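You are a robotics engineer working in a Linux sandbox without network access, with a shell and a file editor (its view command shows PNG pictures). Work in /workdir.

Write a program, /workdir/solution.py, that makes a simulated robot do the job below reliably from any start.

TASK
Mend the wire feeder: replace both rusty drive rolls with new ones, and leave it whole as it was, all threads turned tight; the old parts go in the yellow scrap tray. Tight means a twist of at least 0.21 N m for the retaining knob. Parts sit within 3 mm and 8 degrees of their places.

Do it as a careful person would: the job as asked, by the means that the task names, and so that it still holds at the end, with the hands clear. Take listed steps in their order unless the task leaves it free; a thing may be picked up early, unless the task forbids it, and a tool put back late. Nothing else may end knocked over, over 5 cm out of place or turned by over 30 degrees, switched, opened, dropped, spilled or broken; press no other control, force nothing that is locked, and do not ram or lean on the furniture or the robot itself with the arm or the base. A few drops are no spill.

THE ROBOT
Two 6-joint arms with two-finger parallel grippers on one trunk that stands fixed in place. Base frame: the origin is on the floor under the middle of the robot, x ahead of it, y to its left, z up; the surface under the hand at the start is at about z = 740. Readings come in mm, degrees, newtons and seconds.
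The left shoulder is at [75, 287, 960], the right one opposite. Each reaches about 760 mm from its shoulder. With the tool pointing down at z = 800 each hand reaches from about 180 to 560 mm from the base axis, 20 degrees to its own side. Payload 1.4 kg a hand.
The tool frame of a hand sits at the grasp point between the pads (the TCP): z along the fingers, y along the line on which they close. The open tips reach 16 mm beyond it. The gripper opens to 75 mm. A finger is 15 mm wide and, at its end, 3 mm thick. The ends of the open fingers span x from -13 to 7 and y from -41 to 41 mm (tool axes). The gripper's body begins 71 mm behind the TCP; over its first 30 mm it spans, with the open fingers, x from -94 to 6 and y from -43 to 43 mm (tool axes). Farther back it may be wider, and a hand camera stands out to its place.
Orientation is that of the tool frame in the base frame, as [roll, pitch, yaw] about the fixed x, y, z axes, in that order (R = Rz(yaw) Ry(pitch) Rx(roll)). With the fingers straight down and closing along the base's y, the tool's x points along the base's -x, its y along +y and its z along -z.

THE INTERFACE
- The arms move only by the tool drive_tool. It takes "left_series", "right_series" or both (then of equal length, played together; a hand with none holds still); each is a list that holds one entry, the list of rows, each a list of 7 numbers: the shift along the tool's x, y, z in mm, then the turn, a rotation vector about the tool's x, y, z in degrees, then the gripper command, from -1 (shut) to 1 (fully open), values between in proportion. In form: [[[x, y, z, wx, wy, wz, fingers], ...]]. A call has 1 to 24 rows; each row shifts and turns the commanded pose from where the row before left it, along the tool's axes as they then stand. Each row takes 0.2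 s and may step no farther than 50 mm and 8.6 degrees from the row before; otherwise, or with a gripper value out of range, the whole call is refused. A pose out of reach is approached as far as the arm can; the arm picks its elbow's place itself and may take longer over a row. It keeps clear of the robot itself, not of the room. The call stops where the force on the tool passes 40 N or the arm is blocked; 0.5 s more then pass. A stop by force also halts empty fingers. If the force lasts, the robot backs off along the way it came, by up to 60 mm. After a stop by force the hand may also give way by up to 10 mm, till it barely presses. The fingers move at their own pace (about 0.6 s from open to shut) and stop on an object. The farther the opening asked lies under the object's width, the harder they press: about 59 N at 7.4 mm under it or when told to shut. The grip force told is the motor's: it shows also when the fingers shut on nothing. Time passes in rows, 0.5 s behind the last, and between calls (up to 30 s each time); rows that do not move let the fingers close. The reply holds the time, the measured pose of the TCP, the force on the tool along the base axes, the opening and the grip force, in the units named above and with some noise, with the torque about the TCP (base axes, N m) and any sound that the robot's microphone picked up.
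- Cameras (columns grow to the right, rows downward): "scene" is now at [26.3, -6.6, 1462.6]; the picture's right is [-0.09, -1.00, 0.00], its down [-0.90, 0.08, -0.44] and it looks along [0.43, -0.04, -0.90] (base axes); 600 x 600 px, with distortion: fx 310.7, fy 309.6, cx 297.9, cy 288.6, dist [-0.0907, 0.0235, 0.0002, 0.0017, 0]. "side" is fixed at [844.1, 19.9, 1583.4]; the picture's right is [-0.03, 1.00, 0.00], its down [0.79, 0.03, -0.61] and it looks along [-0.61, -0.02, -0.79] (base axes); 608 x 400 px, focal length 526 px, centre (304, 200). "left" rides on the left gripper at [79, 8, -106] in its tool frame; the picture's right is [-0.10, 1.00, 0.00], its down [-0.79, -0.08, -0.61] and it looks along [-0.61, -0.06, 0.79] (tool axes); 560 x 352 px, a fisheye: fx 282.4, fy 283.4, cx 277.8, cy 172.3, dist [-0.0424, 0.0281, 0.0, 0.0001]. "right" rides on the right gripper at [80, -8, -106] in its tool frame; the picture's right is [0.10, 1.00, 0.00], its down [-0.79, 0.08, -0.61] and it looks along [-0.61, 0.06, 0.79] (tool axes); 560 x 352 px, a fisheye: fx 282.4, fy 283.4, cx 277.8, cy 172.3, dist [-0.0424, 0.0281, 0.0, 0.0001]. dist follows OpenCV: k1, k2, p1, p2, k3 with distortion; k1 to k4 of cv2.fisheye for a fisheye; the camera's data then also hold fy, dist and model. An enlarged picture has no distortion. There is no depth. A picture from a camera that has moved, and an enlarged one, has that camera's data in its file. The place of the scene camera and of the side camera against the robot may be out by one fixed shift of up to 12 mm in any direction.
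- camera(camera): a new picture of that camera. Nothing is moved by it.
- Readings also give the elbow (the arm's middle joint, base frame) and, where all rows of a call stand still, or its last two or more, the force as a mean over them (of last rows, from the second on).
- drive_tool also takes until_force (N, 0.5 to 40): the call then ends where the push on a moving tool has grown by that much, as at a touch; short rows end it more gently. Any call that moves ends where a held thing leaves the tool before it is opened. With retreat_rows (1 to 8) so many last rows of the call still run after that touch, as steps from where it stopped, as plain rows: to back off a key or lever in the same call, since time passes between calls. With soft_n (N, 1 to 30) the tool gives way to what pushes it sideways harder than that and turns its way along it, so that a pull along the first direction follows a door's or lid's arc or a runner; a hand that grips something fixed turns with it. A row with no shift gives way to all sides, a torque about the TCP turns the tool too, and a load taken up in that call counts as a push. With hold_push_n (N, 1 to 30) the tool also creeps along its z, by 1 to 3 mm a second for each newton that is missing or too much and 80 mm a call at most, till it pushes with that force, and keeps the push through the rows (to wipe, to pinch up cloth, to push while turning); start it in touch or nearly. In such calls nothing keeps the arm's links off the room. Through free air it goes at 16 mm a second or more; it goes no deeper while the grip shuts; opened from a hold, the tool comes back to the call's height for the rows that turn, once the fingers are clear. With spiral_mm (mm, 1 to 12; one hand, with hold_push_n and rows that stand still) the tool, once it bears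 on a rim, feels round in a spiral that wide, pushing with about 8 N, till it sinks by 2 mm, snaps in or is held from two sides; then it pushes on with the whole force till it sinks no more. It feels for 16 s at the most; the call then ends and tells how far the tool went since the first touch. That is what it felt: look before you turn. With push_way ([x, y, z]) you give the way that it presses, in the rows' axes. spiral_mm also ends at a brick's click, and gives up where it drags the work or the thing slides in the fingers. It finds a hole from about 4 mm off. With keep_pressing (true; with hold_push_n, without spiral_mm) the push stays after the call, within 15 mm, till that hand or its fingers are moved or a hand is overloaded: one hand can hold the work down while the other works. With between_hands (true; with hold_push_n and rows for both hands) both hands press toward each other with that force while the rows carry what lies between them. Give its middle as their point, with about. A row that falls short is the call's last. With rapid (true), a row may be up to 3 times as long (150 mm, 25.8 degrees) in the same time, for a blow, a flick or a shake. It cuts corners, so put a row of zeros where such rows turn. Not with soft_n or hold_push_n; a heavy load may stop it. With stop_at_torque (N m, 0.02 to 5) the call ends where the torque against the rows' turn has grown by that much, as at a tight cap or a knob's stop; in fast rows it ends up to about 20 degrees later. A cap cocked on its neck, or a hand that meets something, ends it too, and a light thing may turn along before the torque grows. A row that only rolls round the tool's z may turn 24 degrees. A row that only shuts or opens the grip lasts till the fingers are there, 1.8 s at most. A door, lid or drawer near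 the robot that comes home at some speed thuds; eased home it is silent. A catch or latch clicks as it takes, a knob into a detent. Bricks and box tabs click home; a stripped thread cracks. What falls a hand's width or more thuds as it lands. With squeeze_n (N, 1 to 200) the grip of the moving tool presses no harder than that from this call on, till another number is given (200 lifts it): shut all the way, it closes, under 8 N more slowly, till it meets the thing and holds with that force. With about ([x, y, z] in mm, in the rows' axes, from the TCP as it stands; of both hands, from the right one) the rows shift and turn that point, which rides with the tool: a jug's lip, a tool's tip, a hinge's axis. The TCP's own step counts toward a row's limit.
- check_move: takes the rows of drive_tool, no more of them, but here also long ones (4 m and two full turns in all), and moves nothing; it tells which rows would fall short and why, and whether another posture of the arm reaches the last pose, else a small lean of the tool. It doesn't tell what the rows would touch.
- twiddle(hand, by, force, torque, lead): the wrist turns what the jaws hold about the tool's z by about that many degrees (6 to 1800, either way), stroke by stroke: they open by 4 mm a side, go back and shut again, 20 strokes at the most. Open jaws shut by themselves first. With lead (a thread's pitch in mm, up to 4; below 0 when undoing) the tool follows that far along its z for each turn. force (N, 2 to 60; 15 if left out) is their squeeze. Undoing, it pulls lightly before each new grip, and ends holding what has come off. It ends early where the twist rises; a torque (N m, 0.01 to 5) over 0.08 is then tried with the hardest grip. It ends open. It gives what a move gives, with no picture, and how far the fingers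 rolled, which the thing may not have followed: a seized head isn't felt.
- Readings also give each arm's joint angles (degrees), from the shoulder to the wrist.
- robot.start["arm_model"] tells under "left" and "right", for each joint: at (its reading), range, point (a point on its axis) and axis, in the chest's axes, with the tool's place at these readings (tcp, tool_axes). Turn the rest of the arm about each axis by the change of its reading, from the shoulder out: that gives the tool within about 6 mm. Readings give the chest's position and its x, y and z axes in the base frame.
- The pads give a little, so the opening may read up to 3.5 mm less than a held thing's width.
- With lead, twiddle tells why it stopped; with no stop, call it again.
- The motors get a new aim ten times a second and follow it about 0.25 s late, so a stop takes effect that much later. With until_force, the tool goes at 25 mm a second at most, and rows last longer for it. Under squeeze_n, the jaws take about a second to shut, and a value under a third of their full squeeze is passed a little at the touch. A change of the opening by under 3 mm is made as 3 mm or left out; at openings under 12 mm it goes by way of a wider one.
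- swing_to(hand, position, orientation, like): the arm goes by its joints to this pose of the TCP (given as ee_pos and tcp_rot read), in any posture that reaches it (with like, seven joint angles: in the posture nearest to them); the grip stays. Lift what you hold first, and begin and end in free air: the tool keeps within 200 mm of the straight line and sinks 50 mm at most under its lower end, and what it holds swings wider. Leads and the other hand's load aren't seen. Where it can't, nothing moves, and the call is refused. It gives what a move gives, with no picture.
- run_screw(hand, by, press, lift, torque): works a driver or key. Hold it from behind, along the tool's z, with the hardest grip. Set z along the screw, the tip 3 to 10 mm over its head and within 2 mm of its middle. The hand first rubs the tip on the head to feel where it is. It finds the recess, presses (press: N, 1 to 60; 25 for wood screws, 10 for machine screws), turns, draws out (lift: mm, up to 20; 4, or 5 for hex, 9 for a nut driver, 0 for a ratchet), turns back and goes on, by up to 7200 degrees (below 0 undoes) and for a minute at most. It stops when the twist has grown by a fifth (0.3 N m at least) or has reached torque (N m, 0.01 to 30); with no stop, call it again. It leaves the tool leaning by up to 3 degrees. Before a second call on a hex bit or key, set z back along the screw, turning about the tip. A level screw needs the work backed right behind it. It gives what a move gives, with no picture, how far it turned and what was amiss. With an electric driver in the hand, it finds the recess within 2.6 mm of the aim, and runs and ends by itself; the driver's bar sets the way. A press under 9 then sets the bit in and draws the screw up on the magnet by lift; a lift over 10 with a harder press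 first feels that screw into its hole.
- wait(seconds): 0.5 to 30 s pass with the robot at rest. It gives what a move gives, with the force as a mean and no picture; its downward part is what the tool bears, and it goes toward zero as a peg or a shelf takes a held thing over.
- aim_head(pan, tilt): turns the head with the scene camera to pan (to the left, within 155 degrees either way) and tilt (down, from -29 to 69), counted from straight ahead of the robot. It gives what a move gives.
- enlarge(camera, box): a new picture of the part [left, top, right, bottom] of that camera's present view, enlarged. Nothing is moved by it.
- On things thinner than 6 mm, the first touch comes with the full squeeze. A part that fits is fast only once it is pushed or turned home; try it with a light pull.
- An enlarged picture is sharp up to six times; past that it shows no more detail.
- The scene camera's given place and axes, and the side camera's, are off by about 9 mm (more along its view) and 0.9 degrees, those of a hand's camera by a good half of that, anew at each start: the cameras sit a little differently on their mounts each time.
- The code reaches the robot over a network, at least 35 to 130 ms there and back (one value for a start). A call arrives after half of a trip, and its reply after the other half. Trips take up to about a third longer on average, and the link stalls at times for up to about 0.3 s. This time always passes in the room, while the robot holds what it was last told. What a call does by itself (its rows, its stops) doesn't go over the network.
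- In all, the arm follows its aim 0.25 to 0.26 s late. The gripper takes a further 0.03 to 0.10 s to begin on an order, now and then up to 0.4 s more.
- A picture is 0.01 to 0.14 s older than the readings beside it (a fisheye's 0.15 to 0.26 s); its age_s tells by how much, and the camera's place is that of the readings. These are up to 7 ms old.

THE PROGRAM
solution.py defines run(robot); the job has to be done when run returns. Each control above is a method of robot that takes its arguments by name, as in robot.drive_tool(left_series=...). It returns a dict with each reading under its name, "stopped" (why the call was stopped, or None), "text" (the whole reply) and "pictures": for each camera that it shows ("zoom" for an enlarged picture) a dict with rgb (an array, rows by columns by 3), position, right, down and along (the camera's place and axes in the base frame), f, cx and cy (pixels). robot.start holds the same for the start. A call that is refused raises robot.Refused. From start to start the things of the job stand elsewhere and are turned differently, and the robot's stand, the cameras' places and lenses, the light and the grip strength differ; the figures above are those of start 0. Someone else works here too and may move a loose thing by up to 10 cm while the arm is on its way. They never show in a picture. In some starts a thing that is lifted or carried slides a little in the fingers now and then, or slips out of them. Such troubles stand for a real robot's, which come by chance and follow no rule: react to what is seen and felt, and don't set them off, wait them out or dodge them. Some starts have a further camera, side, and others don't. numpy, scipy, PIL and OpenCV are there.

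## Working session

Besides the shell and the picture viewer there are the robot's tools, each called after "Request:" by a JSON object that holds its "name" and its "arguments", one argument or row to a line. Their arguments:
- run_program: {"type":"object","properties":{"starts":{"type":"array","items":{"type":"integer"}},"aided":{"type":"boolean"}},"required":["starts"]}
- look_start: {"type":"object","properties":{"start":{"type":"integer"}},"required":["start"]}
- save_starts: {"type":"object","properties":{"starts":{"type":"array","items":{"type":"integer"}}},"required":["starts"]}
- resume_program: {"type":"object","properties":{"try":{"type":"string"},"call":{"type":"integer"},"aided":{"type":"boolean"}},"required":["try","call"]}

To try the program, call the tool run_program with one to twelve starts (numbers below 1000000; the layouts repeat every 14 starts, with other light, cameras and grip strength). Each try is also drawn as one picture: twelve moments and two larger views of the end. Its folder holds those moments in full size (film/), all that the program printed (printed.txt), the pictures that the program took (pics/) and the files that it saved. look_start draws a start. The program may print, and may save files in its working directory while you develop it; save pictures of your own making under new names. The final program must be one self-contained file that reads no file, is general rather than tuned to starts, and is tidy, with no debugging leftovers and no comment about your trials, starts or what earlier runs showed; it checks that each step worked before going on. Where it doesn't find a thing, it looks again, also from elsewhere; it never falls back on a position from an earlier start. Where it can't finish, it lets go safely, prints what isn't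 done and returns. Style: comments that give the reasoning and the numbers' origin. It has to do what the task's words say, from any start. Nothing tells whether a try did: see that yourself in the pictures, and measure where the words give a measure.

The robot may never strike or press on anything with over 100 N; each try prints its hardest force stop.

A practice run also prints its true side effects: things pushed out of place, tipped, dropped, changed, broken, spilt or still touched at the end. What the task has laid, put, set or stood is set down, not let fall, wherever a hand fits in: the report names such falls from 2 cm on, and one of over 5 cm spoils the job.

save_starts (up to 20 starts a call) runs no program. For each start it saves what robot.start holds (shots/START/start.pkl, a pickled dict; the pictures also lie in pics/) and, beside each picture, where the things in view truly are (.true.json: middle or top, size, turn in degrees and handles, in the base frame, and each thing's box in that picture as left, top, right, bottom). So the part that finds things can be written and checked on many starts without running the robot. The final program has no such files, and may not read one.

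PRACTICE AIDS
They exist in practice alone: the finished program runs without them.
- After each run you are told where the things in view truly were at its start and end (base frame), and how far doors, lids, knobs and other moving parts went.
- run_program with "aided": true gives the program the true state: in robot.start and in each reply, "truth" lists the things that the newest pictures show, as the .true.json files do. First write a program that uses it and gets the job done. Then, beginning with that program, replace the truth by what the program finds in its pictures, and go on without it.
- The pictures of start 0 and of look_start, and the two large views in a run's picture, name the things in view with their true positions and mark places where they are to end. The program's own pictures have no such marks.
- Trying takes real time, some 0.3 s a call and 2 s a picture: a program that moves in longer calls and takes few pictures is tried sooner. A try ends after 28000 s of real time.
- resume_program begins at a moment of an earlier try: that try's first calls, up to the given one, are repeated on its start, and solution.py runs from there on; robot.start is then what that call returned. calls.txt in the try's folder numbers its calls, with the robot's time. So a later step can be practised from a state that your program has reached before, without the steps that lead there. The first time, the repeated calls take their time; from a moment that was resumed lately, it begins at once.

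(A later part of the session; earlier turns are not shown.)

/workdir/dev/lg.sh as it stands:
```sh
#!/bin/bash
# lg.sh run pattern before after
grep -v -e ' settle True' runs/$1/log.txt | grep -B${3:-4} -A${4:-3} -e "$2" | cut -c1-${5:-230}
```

Request:
{"name": "run_program", "arguments": {
  "starts": [44,46,47,48,49,50,52,53],
  "aided": true
}}

```text
start 44: the program ran to its end; ended at 547 s after 352 calls; force stops 0; side effects: none; picture: runs/020_start44/film.png
truly, at the start (base frame, mm): drive roll middle [524.0, 145.0, 746.0], turned -157.0 degrees; drive roll middle [393.0, 276.0, 746.0], turned 56.0 degrees; retaining knob middle [495.0, 34.0, 835.0], turned -90.0 degrees; retaining knob middle [495.0, -34.0, 835.0], turned -90.0 degrees; rusty drive roll middle [495.0, 34.0, 817.0], turned -90.0 degrees; rusty drive roll middle [495.0, -34.0, 817.0], turned -90.0 degrees; feeder scrap top [446.0, -227.0, 744.0], turned -101.0 degrees; yellow scrap tray middle [446.0, -227.0, 755.0], turned -101.0 degrees
truly, at the end (base frame, mm): drive roll middle [524.0, 145.0, 746.0], turned -157.0 degrees; drive roll middle [495.0, 34.0, 817.0], turned 33.0 degrees; retaining knob middle [495.0, 34.0, 835.0], turned -111.0 degrees; retaining knob middle [462.0, -73.0, 810.0], turned -135.0 degrees; rusty drive roll middle [459.0, -198.0, 750.0], turned -72.0 degrees; rusty drive roll middle [443.0, -257.0, 750.0], turned -132.0 degrees; feeder scrap top [446.0, -227.0, 744.0], turned -101.0 degrees; yellow scrap tray middle [446.0, -227.0, 755.0], turned -101.0 degrees
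Setback in fitting the right new roll: the new roll is not to be found.
Setback in fitting the right new roll: the new roll is not to be found.
Setback in fitting the right new roll: the new roll is not to be found.
Not done: fitting the right new roll; fitting the right knob.

start 46: the program ran to its end; ended at 670 s after 434 calls; force stops 0; side effects: none; picture: runs/020_start46/film.png
truly, at the start (base frame, mm): drive roll middle [525.0, 265.0, 746.0], turned 154.0 degrees; drive roll middle [550.0, 382.0, 746.0], turned -79.0 degrees; retaining knob middle [495.0, 134.0, 835.0], turned -90.0 degrees; retaining knob middle [495.0, 66.0, 835.0], turned -90.0 degrees; rusty drive roll middle [495.0, 134.0, 817.0], turned -90.0 degrees; rusty drive roll middle [495.0, 66.0, 817.0], turned -90.0 degrees; feeder scrap top [476.0, -163.0, 744.0], turned -102.0 degrees; yellow scrap tray middle [476.0, -163.0, 755.0], turned -102.0 degrees
truly, at the end (base frame, mm): drive roll middle [495.0, 66.0, 817.0], turned -30.0 degrees; drive roll middle [495.0, 134.0, 817.0], turned -90.0 degrees; retaining knob middle [495.0, 134.0, 835.0], turned -92.0 degrees; retaining knob middle [495.0, 66.0, 835.0], turned -64.0 degrees; rusty drive roll middle [470.0, -130.0, 750.0], turned -132.0 degrees; rusty drive roll middle [476.0, -191.0, 750.0], turned -132.0 degrees; feeder scrap top [476.0, -163.0, 744.0], turned -102.0 degrees
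Setback in fitting the left new roll: the new roll is not where it was.
Both rolls are replaced and both knobs are tight.

start 47: the program ran to its end; ended at 577 s after 360 calls; force stops 0; side effects: none; picture: runs/020_start47/film.png
truly, at the start (base frame, mm): drive roll middle [500.0, 369.0, 746.0], turned -92.0 degrees; drive roll middle [313.0, 266.0, 746.0], turned 85.0 degrees; retaining knob middle [395.0, 84.0, 835.0], turned -90.0 degrees; retaining knob middle [395.0, 16.0, 835.0], turned -90.0 degrees; rusty drive roll middle [395.0, 84.0, 817.0], turned -90.0 degrees; rusty drive roll middle [395.0, 16.0, 817.0], turned -90.0 degrees; feeder scrap top [329.0, -214.0, 744.0], turned -119.0 degrees; yellow scrap tray middle [329.0, -214.0, 755.0], turned -119.0 degrees; wire feeder leaflet middle [619.0, -22.0, 873.0], turned -102.0 degrees
truly, at the end (base frame, mm): drive roll middle [395.0, 84.0, 817.0], turned -150.0 degrees; drive roll middle [395.0, 16.0, 817.0], turned 90.0 degrees; retaining knob middle [395.0, 84.0, 835.0], turned -90.0 degrees; retaining knob middle [395.0, 16.0, 835.0], turned -93.0 degrees; rusty drive roll middle [345.0, -188.0, 750.0], turned -147.0 degrees; rusty drive roll middle [318.0, -241.0, 750.0], turned -147.0 degrees; feeder scrap top [329.0, -214.0, 744.0], turned -119.0 degrees; yellow scrap tray middle [329.0, -214.0, 755.0], turned -119.0 degrees
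Both rolls are replaced and both knobs are tight.

start 48: the program ran to its end; ended at 494 s after 297 calls; force stops 0; side effects: none; picture: runs/020_start48/film.png
truly, at the start (base frame, mm): drive roll middle [323.0, 57.0, 746.0], turned 125.0 degrees; drive roll middle [548.0, 437.0, 746.0], turned 79.0 degrees; retaining knob middle [445.0, 134.0, 835.0], turned -90.0 degrees; retaining knob middle [445.0, 66.0, 835.0], turned -90.0 degrees; rusty drive roll middle [445.0, 134.0, 817.0], turned -90.0 degrees; rusty drive roll middle [445.0, 66.0, 817.0], turned -90.0 degrees; feeder scrap top [397.0, -158.0, 744.0], turned -103.0 degrees; yellow scrap tray middle [397.0, -158.0, 755.0], turned -103.0 degrees; wire feeder leaflet middle [695.0, 190.0, 873.0], turned -89.0 degrees
truly, at the end (base frame, mm): drive roll middle [445.0, 66.0, 817.0], turned 147.0 degrees; drive roll middle [445.0, 134.0, 817.0], turned 30.0 degrees; retaining knob middle [445.0, 134.0, 835.0], turned -106.0 degrees; retaining knob middle [268.0, 23.0, 754.0], turned -63.0 degrees; rusty drive roll middle [408.0, -127.0, 750.0], turned -135.0 degrees; rusty drive roll middle [394.0, -187.0, 750.0], turned -135.0 degrees; feeder scrap top [397.0, -158.0, 744.0], turned -103.0 degrees; wire feeder leaflet middle [695.0, 190.0, 873.0], turned -89.0 degrees
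Setback in fitting the right knob: the left hand was held up on its way.
Setback in taking stock: the left hand was held up on its way.
Setback in fitting the right knob: the left hand was held up on its way.
Setback in taking stock: the left hand was held up on its way.
Setback in fitting the right knob: the left hand was held up on its way.
Setback in taking stock: the left hand was held up on its way.
Setback in clearing the hands: the left hand was held up on its way.
Not done: fitting the right knob.

start 49: the program ran to its end; ended at 665 s after 421 calls; force stops 0; side effects: none; picture: runs/020_start49/film.png
truly, at the start (base frame, mm): drive roll middle [239.0, 115.0, 746.0], turned 164.0 degrees; drive roll middle [244.0, 234.0, 746.0], turned 37.0 degrees; retaining knob middle [345.0, -16.0, 835.0], turned -90.0 degrees; retaining knob middle [345.0, -84.0, 835.0], turned -90.0 degrees; rusty drive roll middle [345.0, -16.0, 817.0], turned -90.0 degrees; rusty drive roll middle [345.0, -84.0, 817.0], turned -90.0 degrees; feeder scrap top [292.0, -318.0, 744.0], turned -62.0 degrees; yellow scrap tray middle [292.0, -318.0, 755.0], turned -62.0 degrees; wire feeder leaflet middle [593.0, 13.0, 873.0], turned -77.0 degrees
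truly, at the end (base frame, mm): drive roll middle [345.0, -84.0, 817.0], turned 150.0 degrees; drive roll middle [345.0, -16.0, 817.0], turned 90.0 degrees; retaining knob middle [345.0, -16.0, 835.0], turned -89.0 degrees; retaining knob middle [345.0, -84.0, 835.0], turned -94.0 degrees; rusty drive roll middle [309.0, -350.0, 750.0], turned -153.0 degrees; rusty drive roll middle [281.0, -293.0, 750.0], turned -153.0 degrees; feeder scrap top [293.0, -323.0, 744.0], turned -62.0 degrees; yellow scrap tray middle [293.0, -323.0, 755.0], turned -62.0 degrees
Setback in fitting the left new roll: the new roll is not where it was.
   [195] STOP stopped in row 5 (left hand): the held thing left the tool; the commanded pose is now the measured one
Setback in fitting the right new roll: the left hand was stopped: stopped in row 5 (left hand): the held thing left the tool; the commanded pose is now the measured one.
Both rolls are replaced and both knobs are tight.

start 50: the program ran to its end; ended at 601 s after 374 calls; force stops 0; side effects: none; picture: runs/020_start50/film.png
truly, at the start (base frame, mm): drive roll middle [414.0, 156.0, 746.0], turned -131.0 degrees; drive roll middle [228.0, 92.0, 746.0], turned -58.0 degrees; retaining knob middle [345.0, 34.0, 835.0], turned -90.0 degrees; retaining knob middle [345.0, -34.0, 835.0], turned -90.0 degrees; rusty drive roll middle [345.0, 34.0, 817.0], turned -90.0 degrees; rusty drive roll middle [345.0, -34.0, 817.0], turned -90.0 degrees; feeder scrap top [327.0, -331.0, 744.0], turned -86.0 degrees; yellow scrap tray middle [327.0, -331.0, 755.0], turned -86.0 degrees; wire feeder leaflet middle [612.0, 74.0, 873.0], turned -83.0 degrees
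truly, at the end (base frame, mm): drive roll middle [345.0, 34.0, 817.0], turned 90.0 degrees; drive roll middle [345.0, -34.0, 817.0], turned -90.0 degrees; retaining knob middle [345.0, 34.0, 835.0], turned -91.0 degrees; retaining knob middle [345.0, -34.0, 835.0], turned -95.0 degrees; rusty drive roll middle [326.0, -359.0, 750.0], turned 167.0 degrees; rusty drive roll middle [324.0, -303.0, 750.0], turned -117.0 degrees; feeder scrap top [327.0, -331.0, 744.0], turned -86.0 degrees; yellow scrap tray middle [327.0, -331.0, 755.0], turned -86.0 degrees
Both rolls are replaced and both knobs are tight.

start 52: the program ran to its end; ended at 629 s after 405 calls; force stops 0; side effects: none; picture: runs/020_start52/film.png
truly, at the start (base frame, mm): drive roll middle [450.0, 338.0, 746.0], turned -140.0 degrees; drive roll middle [279.0, 345.0, 746.0], turned -131.0 degrees; retaining knob middle [395.0, 134.0, 835.0], turned -90.0 degrees; retaining knob middle [395.0, 66.0, 835.0], turned -90.0 degrees; rusty drive roll middle [395.0, 134.0, 817.0], turned -90.0 degrees; rusty drive roll middle [395.0, 66.0, 817.0], turned -90.0 degrees; feeder scrap top [338.0, -197.0, 744.0], turned -78.0 degrees; yellow scrap tray middle [338.0, -197.0, 755.0], turned -78.0 degrees; wire feeder leaflet middle [691.0, 195.0, 873.0], turned -94.0 degrees
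truly, at the end (base frame, mm): drive roll middle [395.0, 66.0, 817.0], turned -150.0 degrees; drive roll middle [395.0, 134.0, 817.0], turned 150.0 degrees; retaining knob middle [395.0, 134.0, 835.0], turned -96.0 degrees; retaining knob middle [395.0, 66.0, 835.0], turned -93.0 degrees; rusty drive roll middle [347.0, -222.0, 750.0], turned -168.0 degrees; rusty drive roll middle [334.0, -166.0, 750.0], turned -108.0 degrees; feeder scrap top [338.0, -197.0, 744.0], turned -78.0 degrees; yellow scrap tray middle [338.0, -197.0, 755.0], turned -78.0 degrees
Both rolls are replaced and both knobs are tight.

start 53: the program ran to its end; ended at 632 s after 382 calls; force stops 0; side effects: none; picture: runs/020_start53/film.png
truly, at the start (base frame, mm): drive roll middle [427.0, 115.0, 746.0], turned -130.0 degrees; drive roll middle [337.0, 167.0, 746.0], turned 124.0 degrees; retaining knob middle [445.0, -66.0, 835.0], turned -90.0 degrees; retaining knob middle [445.0, -134.0, 835.0], turned -90.0 degrees; rusty drive roll middle [445.0, -66.0, 817.0], turned -90.0 degrees; rusty drive roll middle [445.0, -134.0, 817.0], turned -90.0 degrees; feeder scrap top [426.0, -428.0, 744.0], turned -106.0 degrees; yellow scrap tray middle [426.0, -428.0, 755.0], turned -106.0 degrees
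truly, at the end (base frame, mm): drive roll middle [445.0, -134.0, 817.0], turned -150.0 degrees; drive roll middle [445.0, -66.0, 817.0], turned 88.0 degrees; retaining knob middle [445.0, -66.0, 835.0], turned -93.0 degrees; retaining knob middle [445.0, -134.0, 835.0], turned -92.0 degrees; rusty drive roll middle [439.0, -402.0, 750.0], turned -78.0 degrees; rusty drive roll middle [419.0, -458.0, 750.0], turned -138.0 degrees; feeder scrap top [426.0, -428.0, 744.0], turned -106.0 degrees; yellow scrap tray middle [426.0, -428.0, 755.0], turned -106.0 degrees
Both rolls are replaced and both knobs are tight.
```

```bash
cd /workdir; grep -m6 "find roll\|survey" runs/020_start44/log.txt | cut -c1-200; echo ---46; dev/lg.sh 020_start46 SETBACK 3 1 330; echo ---48; sed -n '/fitting the right knob/,$p' runs/020_start48/log.txt | head -24 | cut -c1-220; echo ---49; dev/lg.sh 020_start49 SETBACK 4 1 330
```

```text
[7 9s] s find roll near [-106.  274.    6.] -> [-103.3  275.3    8.9] h26.2 l0.1 [('s', 0.69)]
[7 9s]  survey tray [ -44. -230.    0.] h78.0 l0.0 rusty roll [ 0. 34. 77.] h0.0 l0.0; knob [ 0. 34. 95.] h0.0 l0.0; new roll [-103.3  275.3    6. ] h26.2 l0.0; rusty roll [  0. -34.  77.] h0.0 l0.0; 
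[167 284s] r find roll near [ 0. 34. 77.] -> [-0.4 34.  77.3] h0.1 l0.1 [('s', 0.81)]
[186 312s] r find roll near [  0. -34.  77.] -> [  0.2 -33.9  76.8] h0.1 l0.1 [('s', 0.79)]
[205 346s] l find roll near [-103.  275.    6.] -> [-104.4  275.6    4.2] h-34.5 l0.6 [('s', 0.88)]
[232 376s] l find roll near [ 0. 34. 77.] -> [-0.7 34.1 77.2] h-59.6 l0.3 [('s', 0.82)]
---46
[182 327s] r travel [-287.4 -622.1  218. ] yaw-50 t0 miss[ 1.  0.  2.  0. -0. -0.] w50.8
[183 332s] l travel [ 49.4 280.   53.3] yaw-4 t10 miss[ 1.  1. -0.  0.  0.  0.] w51.0
[184 332s] l find roll near [ 54. 281.   6.] -> None [('s', 0.0)]
!!!!! SETBACK Setback('the new roll is not where it was') ['<lambda>', 'fit_roll', 'pick', 'approach']
TRUTH drive roll [525.0, 265.0, 746.0] y154.0 t0; drive roll [636.0, 408.0, 746.0] y-81.0 t0; retaining knob [461.0, 173.0, 810.0] y-180.0 t0; retaining knob [462.0, 27.0, 810.0] y-90.0 t0; rusty drive roll [470.0, -130.0, 750.0] y-132.0 t0; rusty drive roll [476.0, -191.0, 750.0] y-132.0 t0
---48
===== [281] fitting the right knob
[281 455s]  __init__ knob left m4 sweep90 from [-37.8 -73.3  81.5] yaw23 t10 to [ -4.  -32.3 106.8] yaw-22 t10
[281 455s]  __init__ knob left m4 sweep90 from [-37.8 -73.3  81.5] yaw23 t10 to [ -4.  -32.3 106.8] yaw-22 t10
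!!!!! SETBACK Setback('the left hand was held up on its way') ['<lambda>', 'fit_knob', 'pick', 'approach', 'go', 'travel', 'travel']
TRUTH drive roll [445.0, 66.0, 817.0] y151.0 t0; drive roll [445.0, 134.0, 817.0] y30.0 t0; retaining knob [445.0, 134.0, 835.0] y-106.0 t0; retaining knob [411.0, 28.0, 810.0] y-135.0 t0; rusty drive roll [408.0, -127.0
===== [283] taking stock
!!!!! SETBACK Setback('the left hand was held up on its way') ['recover', 'withdraw', 'travel', 'travel']
TRUTH drive roll [445.0, 66.0, 817.0] y151.0 t0; drive roll [445.0, 134.0, 817.0] y30.0 t0; retaining knob [445.0, 134.0, 835.0] y-106.0 t0; retaining knob [411.0, 28.0, 810.0] y-135.0 t0; rusty drive roll [408.0, -127.0
===== [286] fitting the right knob
[286 464s]  __init__ knob left m4 sweep90 from [-37.8 -73.3  81.5] yaw23 t10 to [ -4.  -32.3 106.8] yaw-22 t10
[286 464s]  __init__ knob left m4 sweep90 from [-37.8 -73.3  81.5] yaw23 t10 to [ -4.  -32.3 106.8] yaw-22 t10
!!!!! SETBACK Setback('the left hand was held up on its way') ['<lambda>', 'fit_knob', 'pick', 'approach', 'go', 'travel', 'travel']
TRUTH drive roll [445.0, 66.0, 817.0] y151.0 t0; drive roll [445.0, 134.0, 817.0] y30.0 t0; retaining knob [445.0, 134.0, 835.0] y-106.0 t0; retaining knob [411.0, 28.0, 810.0] y-135.0 t0; rusty drive roll [408.0, -127.0
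===== [288] taking stock
!!!!! SETBACK Setback('the left hand was held up on its way') ['recover', 'withdraw', 'travel', 'travel']
TRUTH drive roll [445.0, 66.0, 817.0] y151.0 t0; drive roll [445.0, 134.0, 817.0] y30.0 t0; retaining knob [445.0, 134.0, 835.0] y-106.0 t0; retaining knob [411.0, 28.0, 810.0] y-135.0 t0; rusty drive roll [408.0, -127.0
===== [290] fitting the right knob
[290 478s]  __init__ knob left m4 sweep90 from [-37.8 -73.3  81.5] yaw23 t10 to [ -4.  -32.3 106.8] yaw-22 t10
[290 478s]  __init__ knob left m4 sweep90 from [-37.8 -73.3  81.5] yaw23 t10 to [ -4.  -32.3 106.8] yaw-22 t10
!!!!! SETBACK Setback('the left hand was held up on its way') ['<lambda>', 'fit_knob', 'pick', 'approach', 'go', 'travel', 'travel']
TRUTH drive roll [445.0, 66.0, 817.0] y147.0 t0; drive roll [445.0, 134.0, 817.0] y30.0 t0; retaining knob [445.0, 134.0, 835.0] y-106.0 t0; retaining knob [267.0, 12.0, 754.0] y-75.0 t90; rusty drive roll [408.0, -127.0
===== [292] taking stock
!!!!! SETBACK Setback('the left hand was held up on its way') ['recover', 'withdraw', 'travel', 'travel']
TRUTH drive roll [445.0, 66.0, 817.0] y147.0 t0; drive roll [445.0, 134.0, 817.0] y30.0 t0; retaining knob [445.0, 134.0, 835.0] y-106.0 t0; retaining knob [268.0, 23.0, 754.0] y-63.0 t90; rusty drive roll [408.0, -127.0
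---49
[144 280s]  __init__ new roll left m4 sweep90 from [-102.9  286.8   17.8] yaw-68 t10 to [-0.9 37.3 88.8] yaw-75 t10
[145 284s] r travel [-135.5 -502.3  218.3] yaw-49 t0 miss[ 1. -0.  2. -0. -0.  0.] w50.8
[147 291s] l travel [-105.8  286.7   53.1] yaw-68 t10 miss[ 3.  0. -0. -0. -0.  0.] w51.2 (2 calls)
[148 291s] l find roll near [-102.  284.    6.] -> None [('s', 0.05)]
!!!!! SETBACK Setback('the new roll is not where it was') ['<lambda>', 'fit_roll', 'pick', 'approach']
TRUTH drive roll [239.0, 115.0, 746.0] y164.0 t0; drive roll [227.0, 177.0, 746.0] y43.0 t0; retaining knob [312.0, 22.0, 810.0] y180.0 t0; retaining knob [312.0, -124.0, 810.0] y180.0 t0; rusty drive roll [309.0, -350.0, 750.0] y-153.0 t0; rusty drive roll [281.0, -293.0, 750.0] y-153.0 t0; yellow scrap tray [293.0, -323.0, 755
--
[188 343s] l move miss[ 1.3 -1.2 -0.1] [-110.3  169.3   36.8] yaw-75 t9 lag[-2.3  1.  -3.7  0.3  0.4  0.1] F[0.5 0.7 1.4] Tz0.03 w50.8
[190 345s] l move miss[ 0.9 -1.7  1.2] [-109.9  169.8   15.5] yaw-75 t9 lag[-2.4  1.1 -2.3  0.3  0.4 -0.1] F[-0.7 -0.1  5.2] Tz0.0 w50.8
[193 348s] l grip [-109.9  168.5   16.5] yaw-75 t10 lag[ 1.6 -3.3  2.5 -0.7 -0.6  0.2] F[-0.1 -0.3  0.3] Tz-0.01 w39.1 held [-108.4  164.6    5. ] h-105.1 l0.2
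[194 350s] l move miss[ 0.  -0.4  1.8] [-109.1  168.4   49.9] yaw-75 t10 lag[ 2.6 -2.8  5.6 -0.8 -0.7  0.2] F[-0.4  0.2 -1.5] Tz0.01 w39.1 held [-107.5  164.5   38.4] h-104.8 l0.2
!!!!! SETBACK Setback('the left hand was stopped: stopped in row 5 (left hand): the held thing left the tool; the commanded pose is now the measured one') ['<lambda>', 'fit_roll', 'line_up', 'line_up', 'bring', 'go', 'travel', 'travel', 'send']
TRUTH drive roll [245.0, 116.0, 746.0] y164.0 t0; drive roll [345.0, -16.0, 817.0] y90.0 t0; retaining knob [312.0, 22.0, 810.0] y180.0 t0; retaining knob [312.0, -124.0, 810.0] y180.0 t0; rusty drive roll [309.0, -350.0, 750.0] y-153.0 t0; rusty drive roll [281.0, -293.0, 750.0] y-153.0 t0; yellow scrap tray [293.0, -323.0, 755
```

```bash
cd /workdir && ls && wc -l src/*.py dev/*.py && cat src/10_geometry.py src/40_arm.py
```

```text
dev
pics
runs
shots
solution.py
src
start0
   119 src/10_geometry.py
   180 src/20_shapes.py
   208 src/30_vision.py
    96 src/35_table.py
   241 src/40_arm.py
   136 src/45_hand.py
   202 src/50_bench.py
   361 src/60_job.py
    49 dev/ba0.py
    25 dev/ba1.py
    62 dev/ba2.py
    37 dev/ba3.py
    40 dev/base0.py
    16 dev/e1.py
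    41 dev/e2.py
    21 dev/e3.py
    77 dev/e4.py
    19 dev/e5.py
     8 dev/e6.py
    38 dev/e7.py
    57 dev/e8.py
    22 dev/e9.py
     7 dev/ed.py
    21 dev/fing.py
    46 dev/fing2.py
    59 dev/hooks.py
    48 dev/hooks2.py
    20 dev/kin.py
     3 dev/lib.py
    23 dev/lib2.py
    64 dev/main.py
    14 dev/mont.py
    20 dev/rp.py
    48 dev/sim.py
    15 dev/t1.py
    14 dev/t10.py
    20 dev/t11.py
    33 dev/t12.py
    14 dev/t13.py
    19 dev/t14.py
    15 dev/t15.py
    30 dev/t16.py
    19 dev/t17.py
    11 dev/t18.py
    19 dev/t19.py
    19 dev/t2.py
    34 dev/t20.py
    17 dev/t21.py
    13 dev/t22.py
    15 dev/t23.py
    12 dev/t24.py
     7 dev/t25.py
    15 dev/t26.py
     6 dev/t3.py
     6 dev/t4.py
    18 dev/t5.py
    10 dev/t6.py
     8 dev/t7.py
    15 dev/t8.py
    13 dev/t9.py
   130 dev/trk.py
   129 dev/v1.py
     7 dev/x.py
  3111 total
from collections import Counter
from contextlib import suppress
from functools import partial

import cv2
import numpy as np

inv = np.linalg.inv
norm = np.linalg.norm
UP = np.array([0.0, 0, 1])


class Setback(Exception):
    """A step didn't work out; the job takes stock and goes on from what it then sees."""


class OutOfReach(Setback):
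    """No grasp serves both where a thing is and where it is to go."""


# ---------------------------------------------------------------- geometry
# Poses are 4 x 4 matrices; lengths are in mm and angles in degrees.

def rot(vector):
    return cv2.Rodrigues(np.radians(np.asarray(vector, float)))[0]


def rotvec(R):
    return np.degrees(cv2.Rodrigues(np.ascontiguousarray(R))[0].ravel())


def pose(R=np.eye(3), p=(0, 0, 0)):
    T = np.eye(4)
    T[:3, :3], T[:3, 3] = R, p
    return T


def shift(x=0.0, y=0.0, z=0.0):
    return pose(p=(x, y, z))


def spin(angle):
    return pose(rot((0, 0, angle)))


def squared(axes, origin):
    """The pose with these three axes, whose figures come rounded."""
    U, _, Vt = np.linalg.svd(np.array(axes, float).T)
    return pose(U @ Vt, origin)


def apply(T, points):
    return np.asarray(points, float) @ T[:3, :3].T + T[:3, 3]


def gap(A, B):
    """The shift and the turn, in base axes, that take pose A to pose B."""
    return np.r_[B[:3, 3] - A[:3, 3], rotvec(B[:3, :3] @ A[:3, :3].T)]


def nudged(T, step):
    """The inverse of gap: T, shifted and turned about its own origin."""
    return pose(rot(step[3:]) @ T[:3, :3], T[:3, 3] + step[:3])


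def wrap(angle, period=360.0):
    return (angle + period / 2) % period - period / 2


def heading(T):
    return np.degrees(np.arctan2(T[1, 0], T[0, 0]))


def lean(T):
    """The angle between a pose's z axis and the vertical."""
    return np.degrees(np.arccos(np.clip(T[2, 2], -1, 1)))


def upright(T):
    return shift(*T[:3, 3]) @ spin(heading(T))


def line(A, B):
    """Poses at most 25 mm apart on the straight way from A to B."""
    step = gap(A, B)
    n = int(norm(step[:3]) / 25) + 1
    return [nudged(A, step * (i + 1) / n) for i in range(n)]


def aim(yaw, tilt):
    """A tool orientation. At (0, 0) the fingers point down and the hand's camera
    is on the robot's side; tilt swings the tips away from the camera's side
    about the closing axis, so the pads stay upright."""
    return pose(rot((0, 0, yaw)) @ rot((0, -tilt, 0)) @ np.diag([-1.0, 1, -1]))


def circle(x, y, radius, n=48, phase=0.0):
    a = np.radians(phase) + np.arange(n) * 2 * np.pi / n
    return np.c_[x + radius * np.cos(a), y + radius * np.sin(a)]


def rect(x0, x1, y0, y1):
    y0, y1 = sorted((y0, y1))
    return np.array([[x0, y0], [x1, y0], [x1, y1], [x0, y1]], float)


def steps(span, step):
    """Values step apart from -span to span, with 0 among them."""
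    return np.arange(-(span // step), span // step + 1) * float(step)


def lattice(x=(0,), y=(0,), z=(0,)):
    return np.stack(np.meshgrid(x, y, z, indexing='ij'), -1).reshape(-1, 3).astype(float)


def raised(outline, z):
    return np.c_[outline, np.full(len(outline), float(z))]


# ---------------------------------------------------------------- the arms

# The tool's height on long ways: a held knob then passes 18 mm over a fitted one.
TRAVEL_Z = 145.0


class Chain:
    """One arm's kinematics, from the model that the robot gives at the start."""

    JOINTS = [0, 1, 3, 4, 5, 6]     # the third of the seven readings never moves

    def __init__(self, start, side):
        model, chest = start['arm_model'][side], np.array(start['chest position'])
        self.at, limits, points, axes = (
            np.array(model[key], float)[self.JOINTS] for key in ('at', 'range', 'point', 'axis'))
        self.points = points + chest
        self.axes = axes / norm(axes, axis=1)[:, None]
        self.low, self.high = limits.T
        self.tool = squared(model['tool_axes'], model['tcp'] + chest)
        # The elbow's reading with the arm stretched out. Near it the joints have to
        # race for a small move of the tool, and overshoot, so it is never sent there.
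        upper, lower = np.diff(self.points[1:4, ::2], axis=0)
        self.straight = self.at[2] - np.degrees(np.arccos(upper @ lower / norm(upper) / norm(lower)))
        self.low[2] = self.straight + 14

    def forward(self, q):
        """The tool's pose, and how it changes per degree of each joint."""
        R, p, axes, points = np.eye(3), np.zeros(3), [], []
        for axis, point, angle in zip(self.axes, self.points, q - self.at):
            axes.append(R @ axis)
            points.append(R @ point + p)
            R = R @ rot(axis * angle)
            p = points[-1] - R @ point
        T = pose(R, p) @ self.tool
        return T, np.c_[np.radians(np.cross(axes, T[:3, 3] - points)), axes].T

    def inverse(self, T, q, low=-np.inf, high=np.inf):
        """The joints for pose T, near q. Where a joint is at low or high, the
        position is kept and the orientation gives way."""
        q, weight = np.array(q, float), np.array([1, 1, 1, .3, .3, .3])
        for _ in range(40):
            F, J = self.forward(q)
            J, miss = J * weight[:, None], gap(F, T) * weight
            step = np.linalg.solve(J.T @ J + 1e-4 * np.eye(6), J.T @ miss)
            ended = ((q <= low) & (step < 0)) | ((q >= high) & (step > 0))
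            if ended.any():
                J[:, ended] = 0
                step = np.linalg.solve(J.T @ J + 1e-4 * np.eye(6), J.T @ miss)
            size = abs(step).max()
            q = np.clip(q + step * min(1, 20 / max(size, 1e-9)), low, high)
            if size < 0.01:
                break
        return q

    def seed(self, T):
        """Joints to start the search from: the arm faces the pose, half
        stretched, and the last joint makes up the yaw."""
        x, y = T[:2, 3] - self.points[0, :2]
        bearing = np.degrees(np.arctan2(y, x))
        yaw = np.degrees(np.arctan2(-T[0, 1], T[1, 1]))
        first, last = self.axes[0] @ UP, -self.axes[5] @ self.tool[:3, 2]     # the arms are mirrored
        return np.clip([first * bearing, 40, 90, 50, 90, last * wrap(yaw - bearing)], self.low, self.high)


class Arm:
    """An arm that is told where its tool is truly to go.

    The joints read up to some degrees wrong. Each look at the feeder tells where
    the hand truly is, and a Kalman filter puts that down to six joint offsets
    and a shift of the arm's foot, so that it carries over to other postures.
    """

    # A joint rests this many degrees short of its command (measured by
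    # reversing each joint in small steps).
    STICTION = np.array([.22, .65, .35, .2, .28, .28])

    def __init__(self, robot, side):
        self.robot, self.side = robot, side
        self.chain = Chain(robot.start, side)
        self.base = shift(z=-TABLE_Z)   # the robot's base in the feeder's frame, once that is found
        self.errors = np.zeros(9)
        self.doubt = np.diag([1.0, 1, 1, 2, 2, 2, 12, 12, 5]) ** 2
        self.rest = np.zeros(6)         # what the latest look left unexplained
        self.opening = 75.0             # as commanded
        self.take(robot.start)
        self.command = self.reading

    def take(self, reply):
        def value(name):
            return np.array(reply[f'{self.side}_{name}'], float)
        roll, pitch, yaw = value('tcp_rot')
        self.reading = pose(rot((0, 0, yaw)) @ rot((0, pitch, 0)) @ rot((roll, 0, 0)), value('ee_pos'))
        self.q = self.chain.inverse(self.reading, value('joint angles')[Chain.JOINTS])
        self.force, self.torque = value('ft_force'), value('ft_torque')
        self.width = float(value('width'))

    def modelled(self, q):
        return shift(*self.errors[6:]) @ self.base @ self.chain.forward(q + self.errors[:6])[0]

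    def placed(self, q):
        """Where the tool truly is when the joints read q."""
        return nudged(self.modelled(q), self.rest)

    @property
    def now(self):
        return self.placed(self.q)

    def learn(self, T):
        """Takes in that the tool has been seen to be at T."""
        self.doubt += np.diag([.05] * 6 + [.3] * 3) ** 2
        J = self.chain.forward(self.q + self.errors[:6])[1]
        H = np.c_[np.kron(np.eye(2), self.base[:3, :3]) @ J, np.eye(6)[:, :3]]
        gain = self.doubt @ H.T @ inv(H @ self.doubt @ H.T + np.diag([.8] * 3 + [.25] * 3) ** 2)
        self.errors += gain @ gap(self.modelled(self.q), T)
        self.doubt -= gain @ H @ self.doubt
        self.rest = gap(self.modelled(self.q), T)

    def joints(self, T, near=None):
        """The readings at which the tool is truly at T, or as near as it gets."""
        chain, offsets = self.chain, self.errors[:6]
        T = inv(self.base) @ shift(*-self.errors[6:]) @ nudged(T, -self.rest)
        q = chain.seed(T) if near is None else near
        # 2 degrees are kept from each end, for the friction lead.
        return chain.inverse(T, q + offsets, chain.low + offsets + 2, chain.high + offsets - 2) - offsets

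    def reaches(self, T, bend=0, slack=0.5):
        """Whether the tool gets to T with the elbow still bent by so many degrees."""
        if norm(T[:3, 3] - apply(self.base, self.chain.points[1])) > 700:
            return False
        q = self.joints(T)
        return q[2] + self.errors[2] > self.chain.straight + bend and abs(gap(self.placed(q), T)).max() < slack

    def send(self, steps, **options):
        """Plays (joints, opening) pairs as rows; None for the joints stands still."""
        for first in range(0, len(steps), 24):
            rows = []
            for q, self.opening in steps[first:first + 24]:
                row = np.zeros(6)
                if q is not None:
                    # The robot rounds a row to 0.1; unless that is followed
                    # here, its command and ours drift apart.
                    D = inv(self.command) @ self.chain.forward(q)[0]
                    row = np.r_[D[:3, 3], rotvec(D[:3, :3])].round(1)
                    self.command = self.command @ pose(rot(row[3:]), row[:3])
                rows.append([*row.tolist(), float(np.clip(self.opening / 37.5 - 1, -1, 1))])
            reply = self.robot.drive_tool(**{self.side + '_series': [rows]}, **options)
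            self.take(reply)
            if reply['stopped']:
                self.command = self.reading
                raise Setback(f'the {self.side} hand was stopped: {reply["stopped"]}')

    def rows(self, way, pace, turn, lead=True):
        """Joint commands through the joint positions of way, at most pace mm
        and turn degrees apart, each ahead by the friction it will meet."""
        out, last, ahead = [], self.chain.inverse(self.command, self.q), np.zeros(6)
        before = self.q
        for q in way:
            if lead:
                ahead = np.clip(ahead + (q - before) / 0.3, -1, 1)
            goal, before = q + ahead * self.STICTION, q
            poses = [self.chain.forward(last + (goal - last) * t)[0] for t in np.linspace(0, 1, 7)]
            gaps = np.array([gap(A, B) for A, B in zip(poses, poses[1:])])
            n = int(6 * max(norm(gaps[:, :3], axis=1).max() / pace, norm(gaps[:, 3:], axis=1).max() / turn)) + 1
            out += [last + (goal - last) * (i + 1) / n for i in range(n)]
            last = goal
        return out

    def through(self, poses, q=None):
        way = [self.q if q is None else q]
        for T in poses:
            way.append(self.joints(T, way[-1]))
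        return way[1:]

    def move(self, T, pace=30, opening=None):
        """A straight move, for short ways."""
        self.play(self.rows(self.through(line(self.now, T)), pace, 8) + [None], opening)

    def travel(self, T, opening=None, rooms=()):
        """A long way: up to the travel height, across, and down to T. The way across
        is straight, or bowed as far as it takes to be free in one of the rooms."""
        A, B = (shift(z=max(0, TRAVEL_Z - P[2, 3])) @ P for P in (self.now, T))
        up = self.through(line(self.now, A))
        down = self.through([T] + line(T, B), self.joints(T))[::-1]
        step, turn = gap(A, B)[:3], down[0] - up[-1]
        shares = np.linspace(0, 1, int(max(norm(step) / 30, abs(turn).max() / 15)) + 2)[1:-1]

        def across(bow):
            for share in shares:
                # The wrist goes evenly from one posture to the other, so it stays in its range.
                P = self.placed(up[-1] + share * turn)
                place = shift(*(A[:3, 3] + share * step + np.sin(np.pi * share) * np.array(bow)))
                yield place @ spin(self.bearing(place) - self.bearing(P)) @ pose(P[:3, :3])

        fingers = finger_points(opening or self.width)
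        bows = [(x, 0, z) for z in (0, 50) for x in (0, -40, 40, -80, -120)]
        # 12 mm lower, for the arm's sag and what the fingers hold.
        free = (bow for room in rooms for bow in bows if all(room.free(shift(z=-12) @ P, fingers) for P in across(bow)))
        bow = next(free, None) if rooms else bows[0]
        if bow is None:
            raise Setback(f'the {self.side} hand has no free way')
        self.play(self.rows(up + self.through(across(bow), up[-1]) + down, 35, 8) + [None] * 3, opening)
        if norm(gap(self.now, T)[:3]) > 20:
            raise Setback(f'the {self.side} hand was held up on its way')

    def station(self, x, y, z, yaw):
        """A pose in the robot's base frame, given for the left arm and mirrored for the right."""
        sign = 1 if self.side == 'left' else -1
        return self.base @ shift(x, sign * y, z) @ aim(sign * yaw, 0)

    def bearing(self, T):
        """The yaw at which the wrist is midway in its range at this place."""
        x, y = T[:2, 3] - apply(self.base, self.chain.points[0])[:2]
        return np.degrees(np.arctan2(y, x))

    def play(self, rows, opening=None, **options):
        opening = self.opening if opening is None else opening
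        self.send([(q, opening) for q in rows], **options)

    def grip(self, opening):
        self.play([None, None], opening)

    def relax(self):
        """Sends the arm to where it is, which takes off whatever it presses with."""
        self.play(self.rows([self.q], 30, 8, lead=False) + [None])

    def settle(self, T, within=0.5, height=1.0):
        """Creeps to T against the joints' friction; a joint that hasn't
        budged gets a little more each time."""
        more = np.zeros(6)
        for _ in range(8):
            miss = gap(self.now, T)
            if norm(miss[:2]) < within and abs(miss[2]) < height and norm(miss[3:]) < 1:
                return True
            before, step = self.q, self.joints(T, self.q) - self.q
            way = np.sign(step) * (abs(step) > 0.06)
            more = np.where(more * way > 0, more, 0)
            self.play(self.rows([before + step + 0.85 * way * self.STICTION + more], 30, 8, lead=False))
            more = np.where(abs(self.q - before) < 0.05, more + 0.1 * way, 0)
        return False
```

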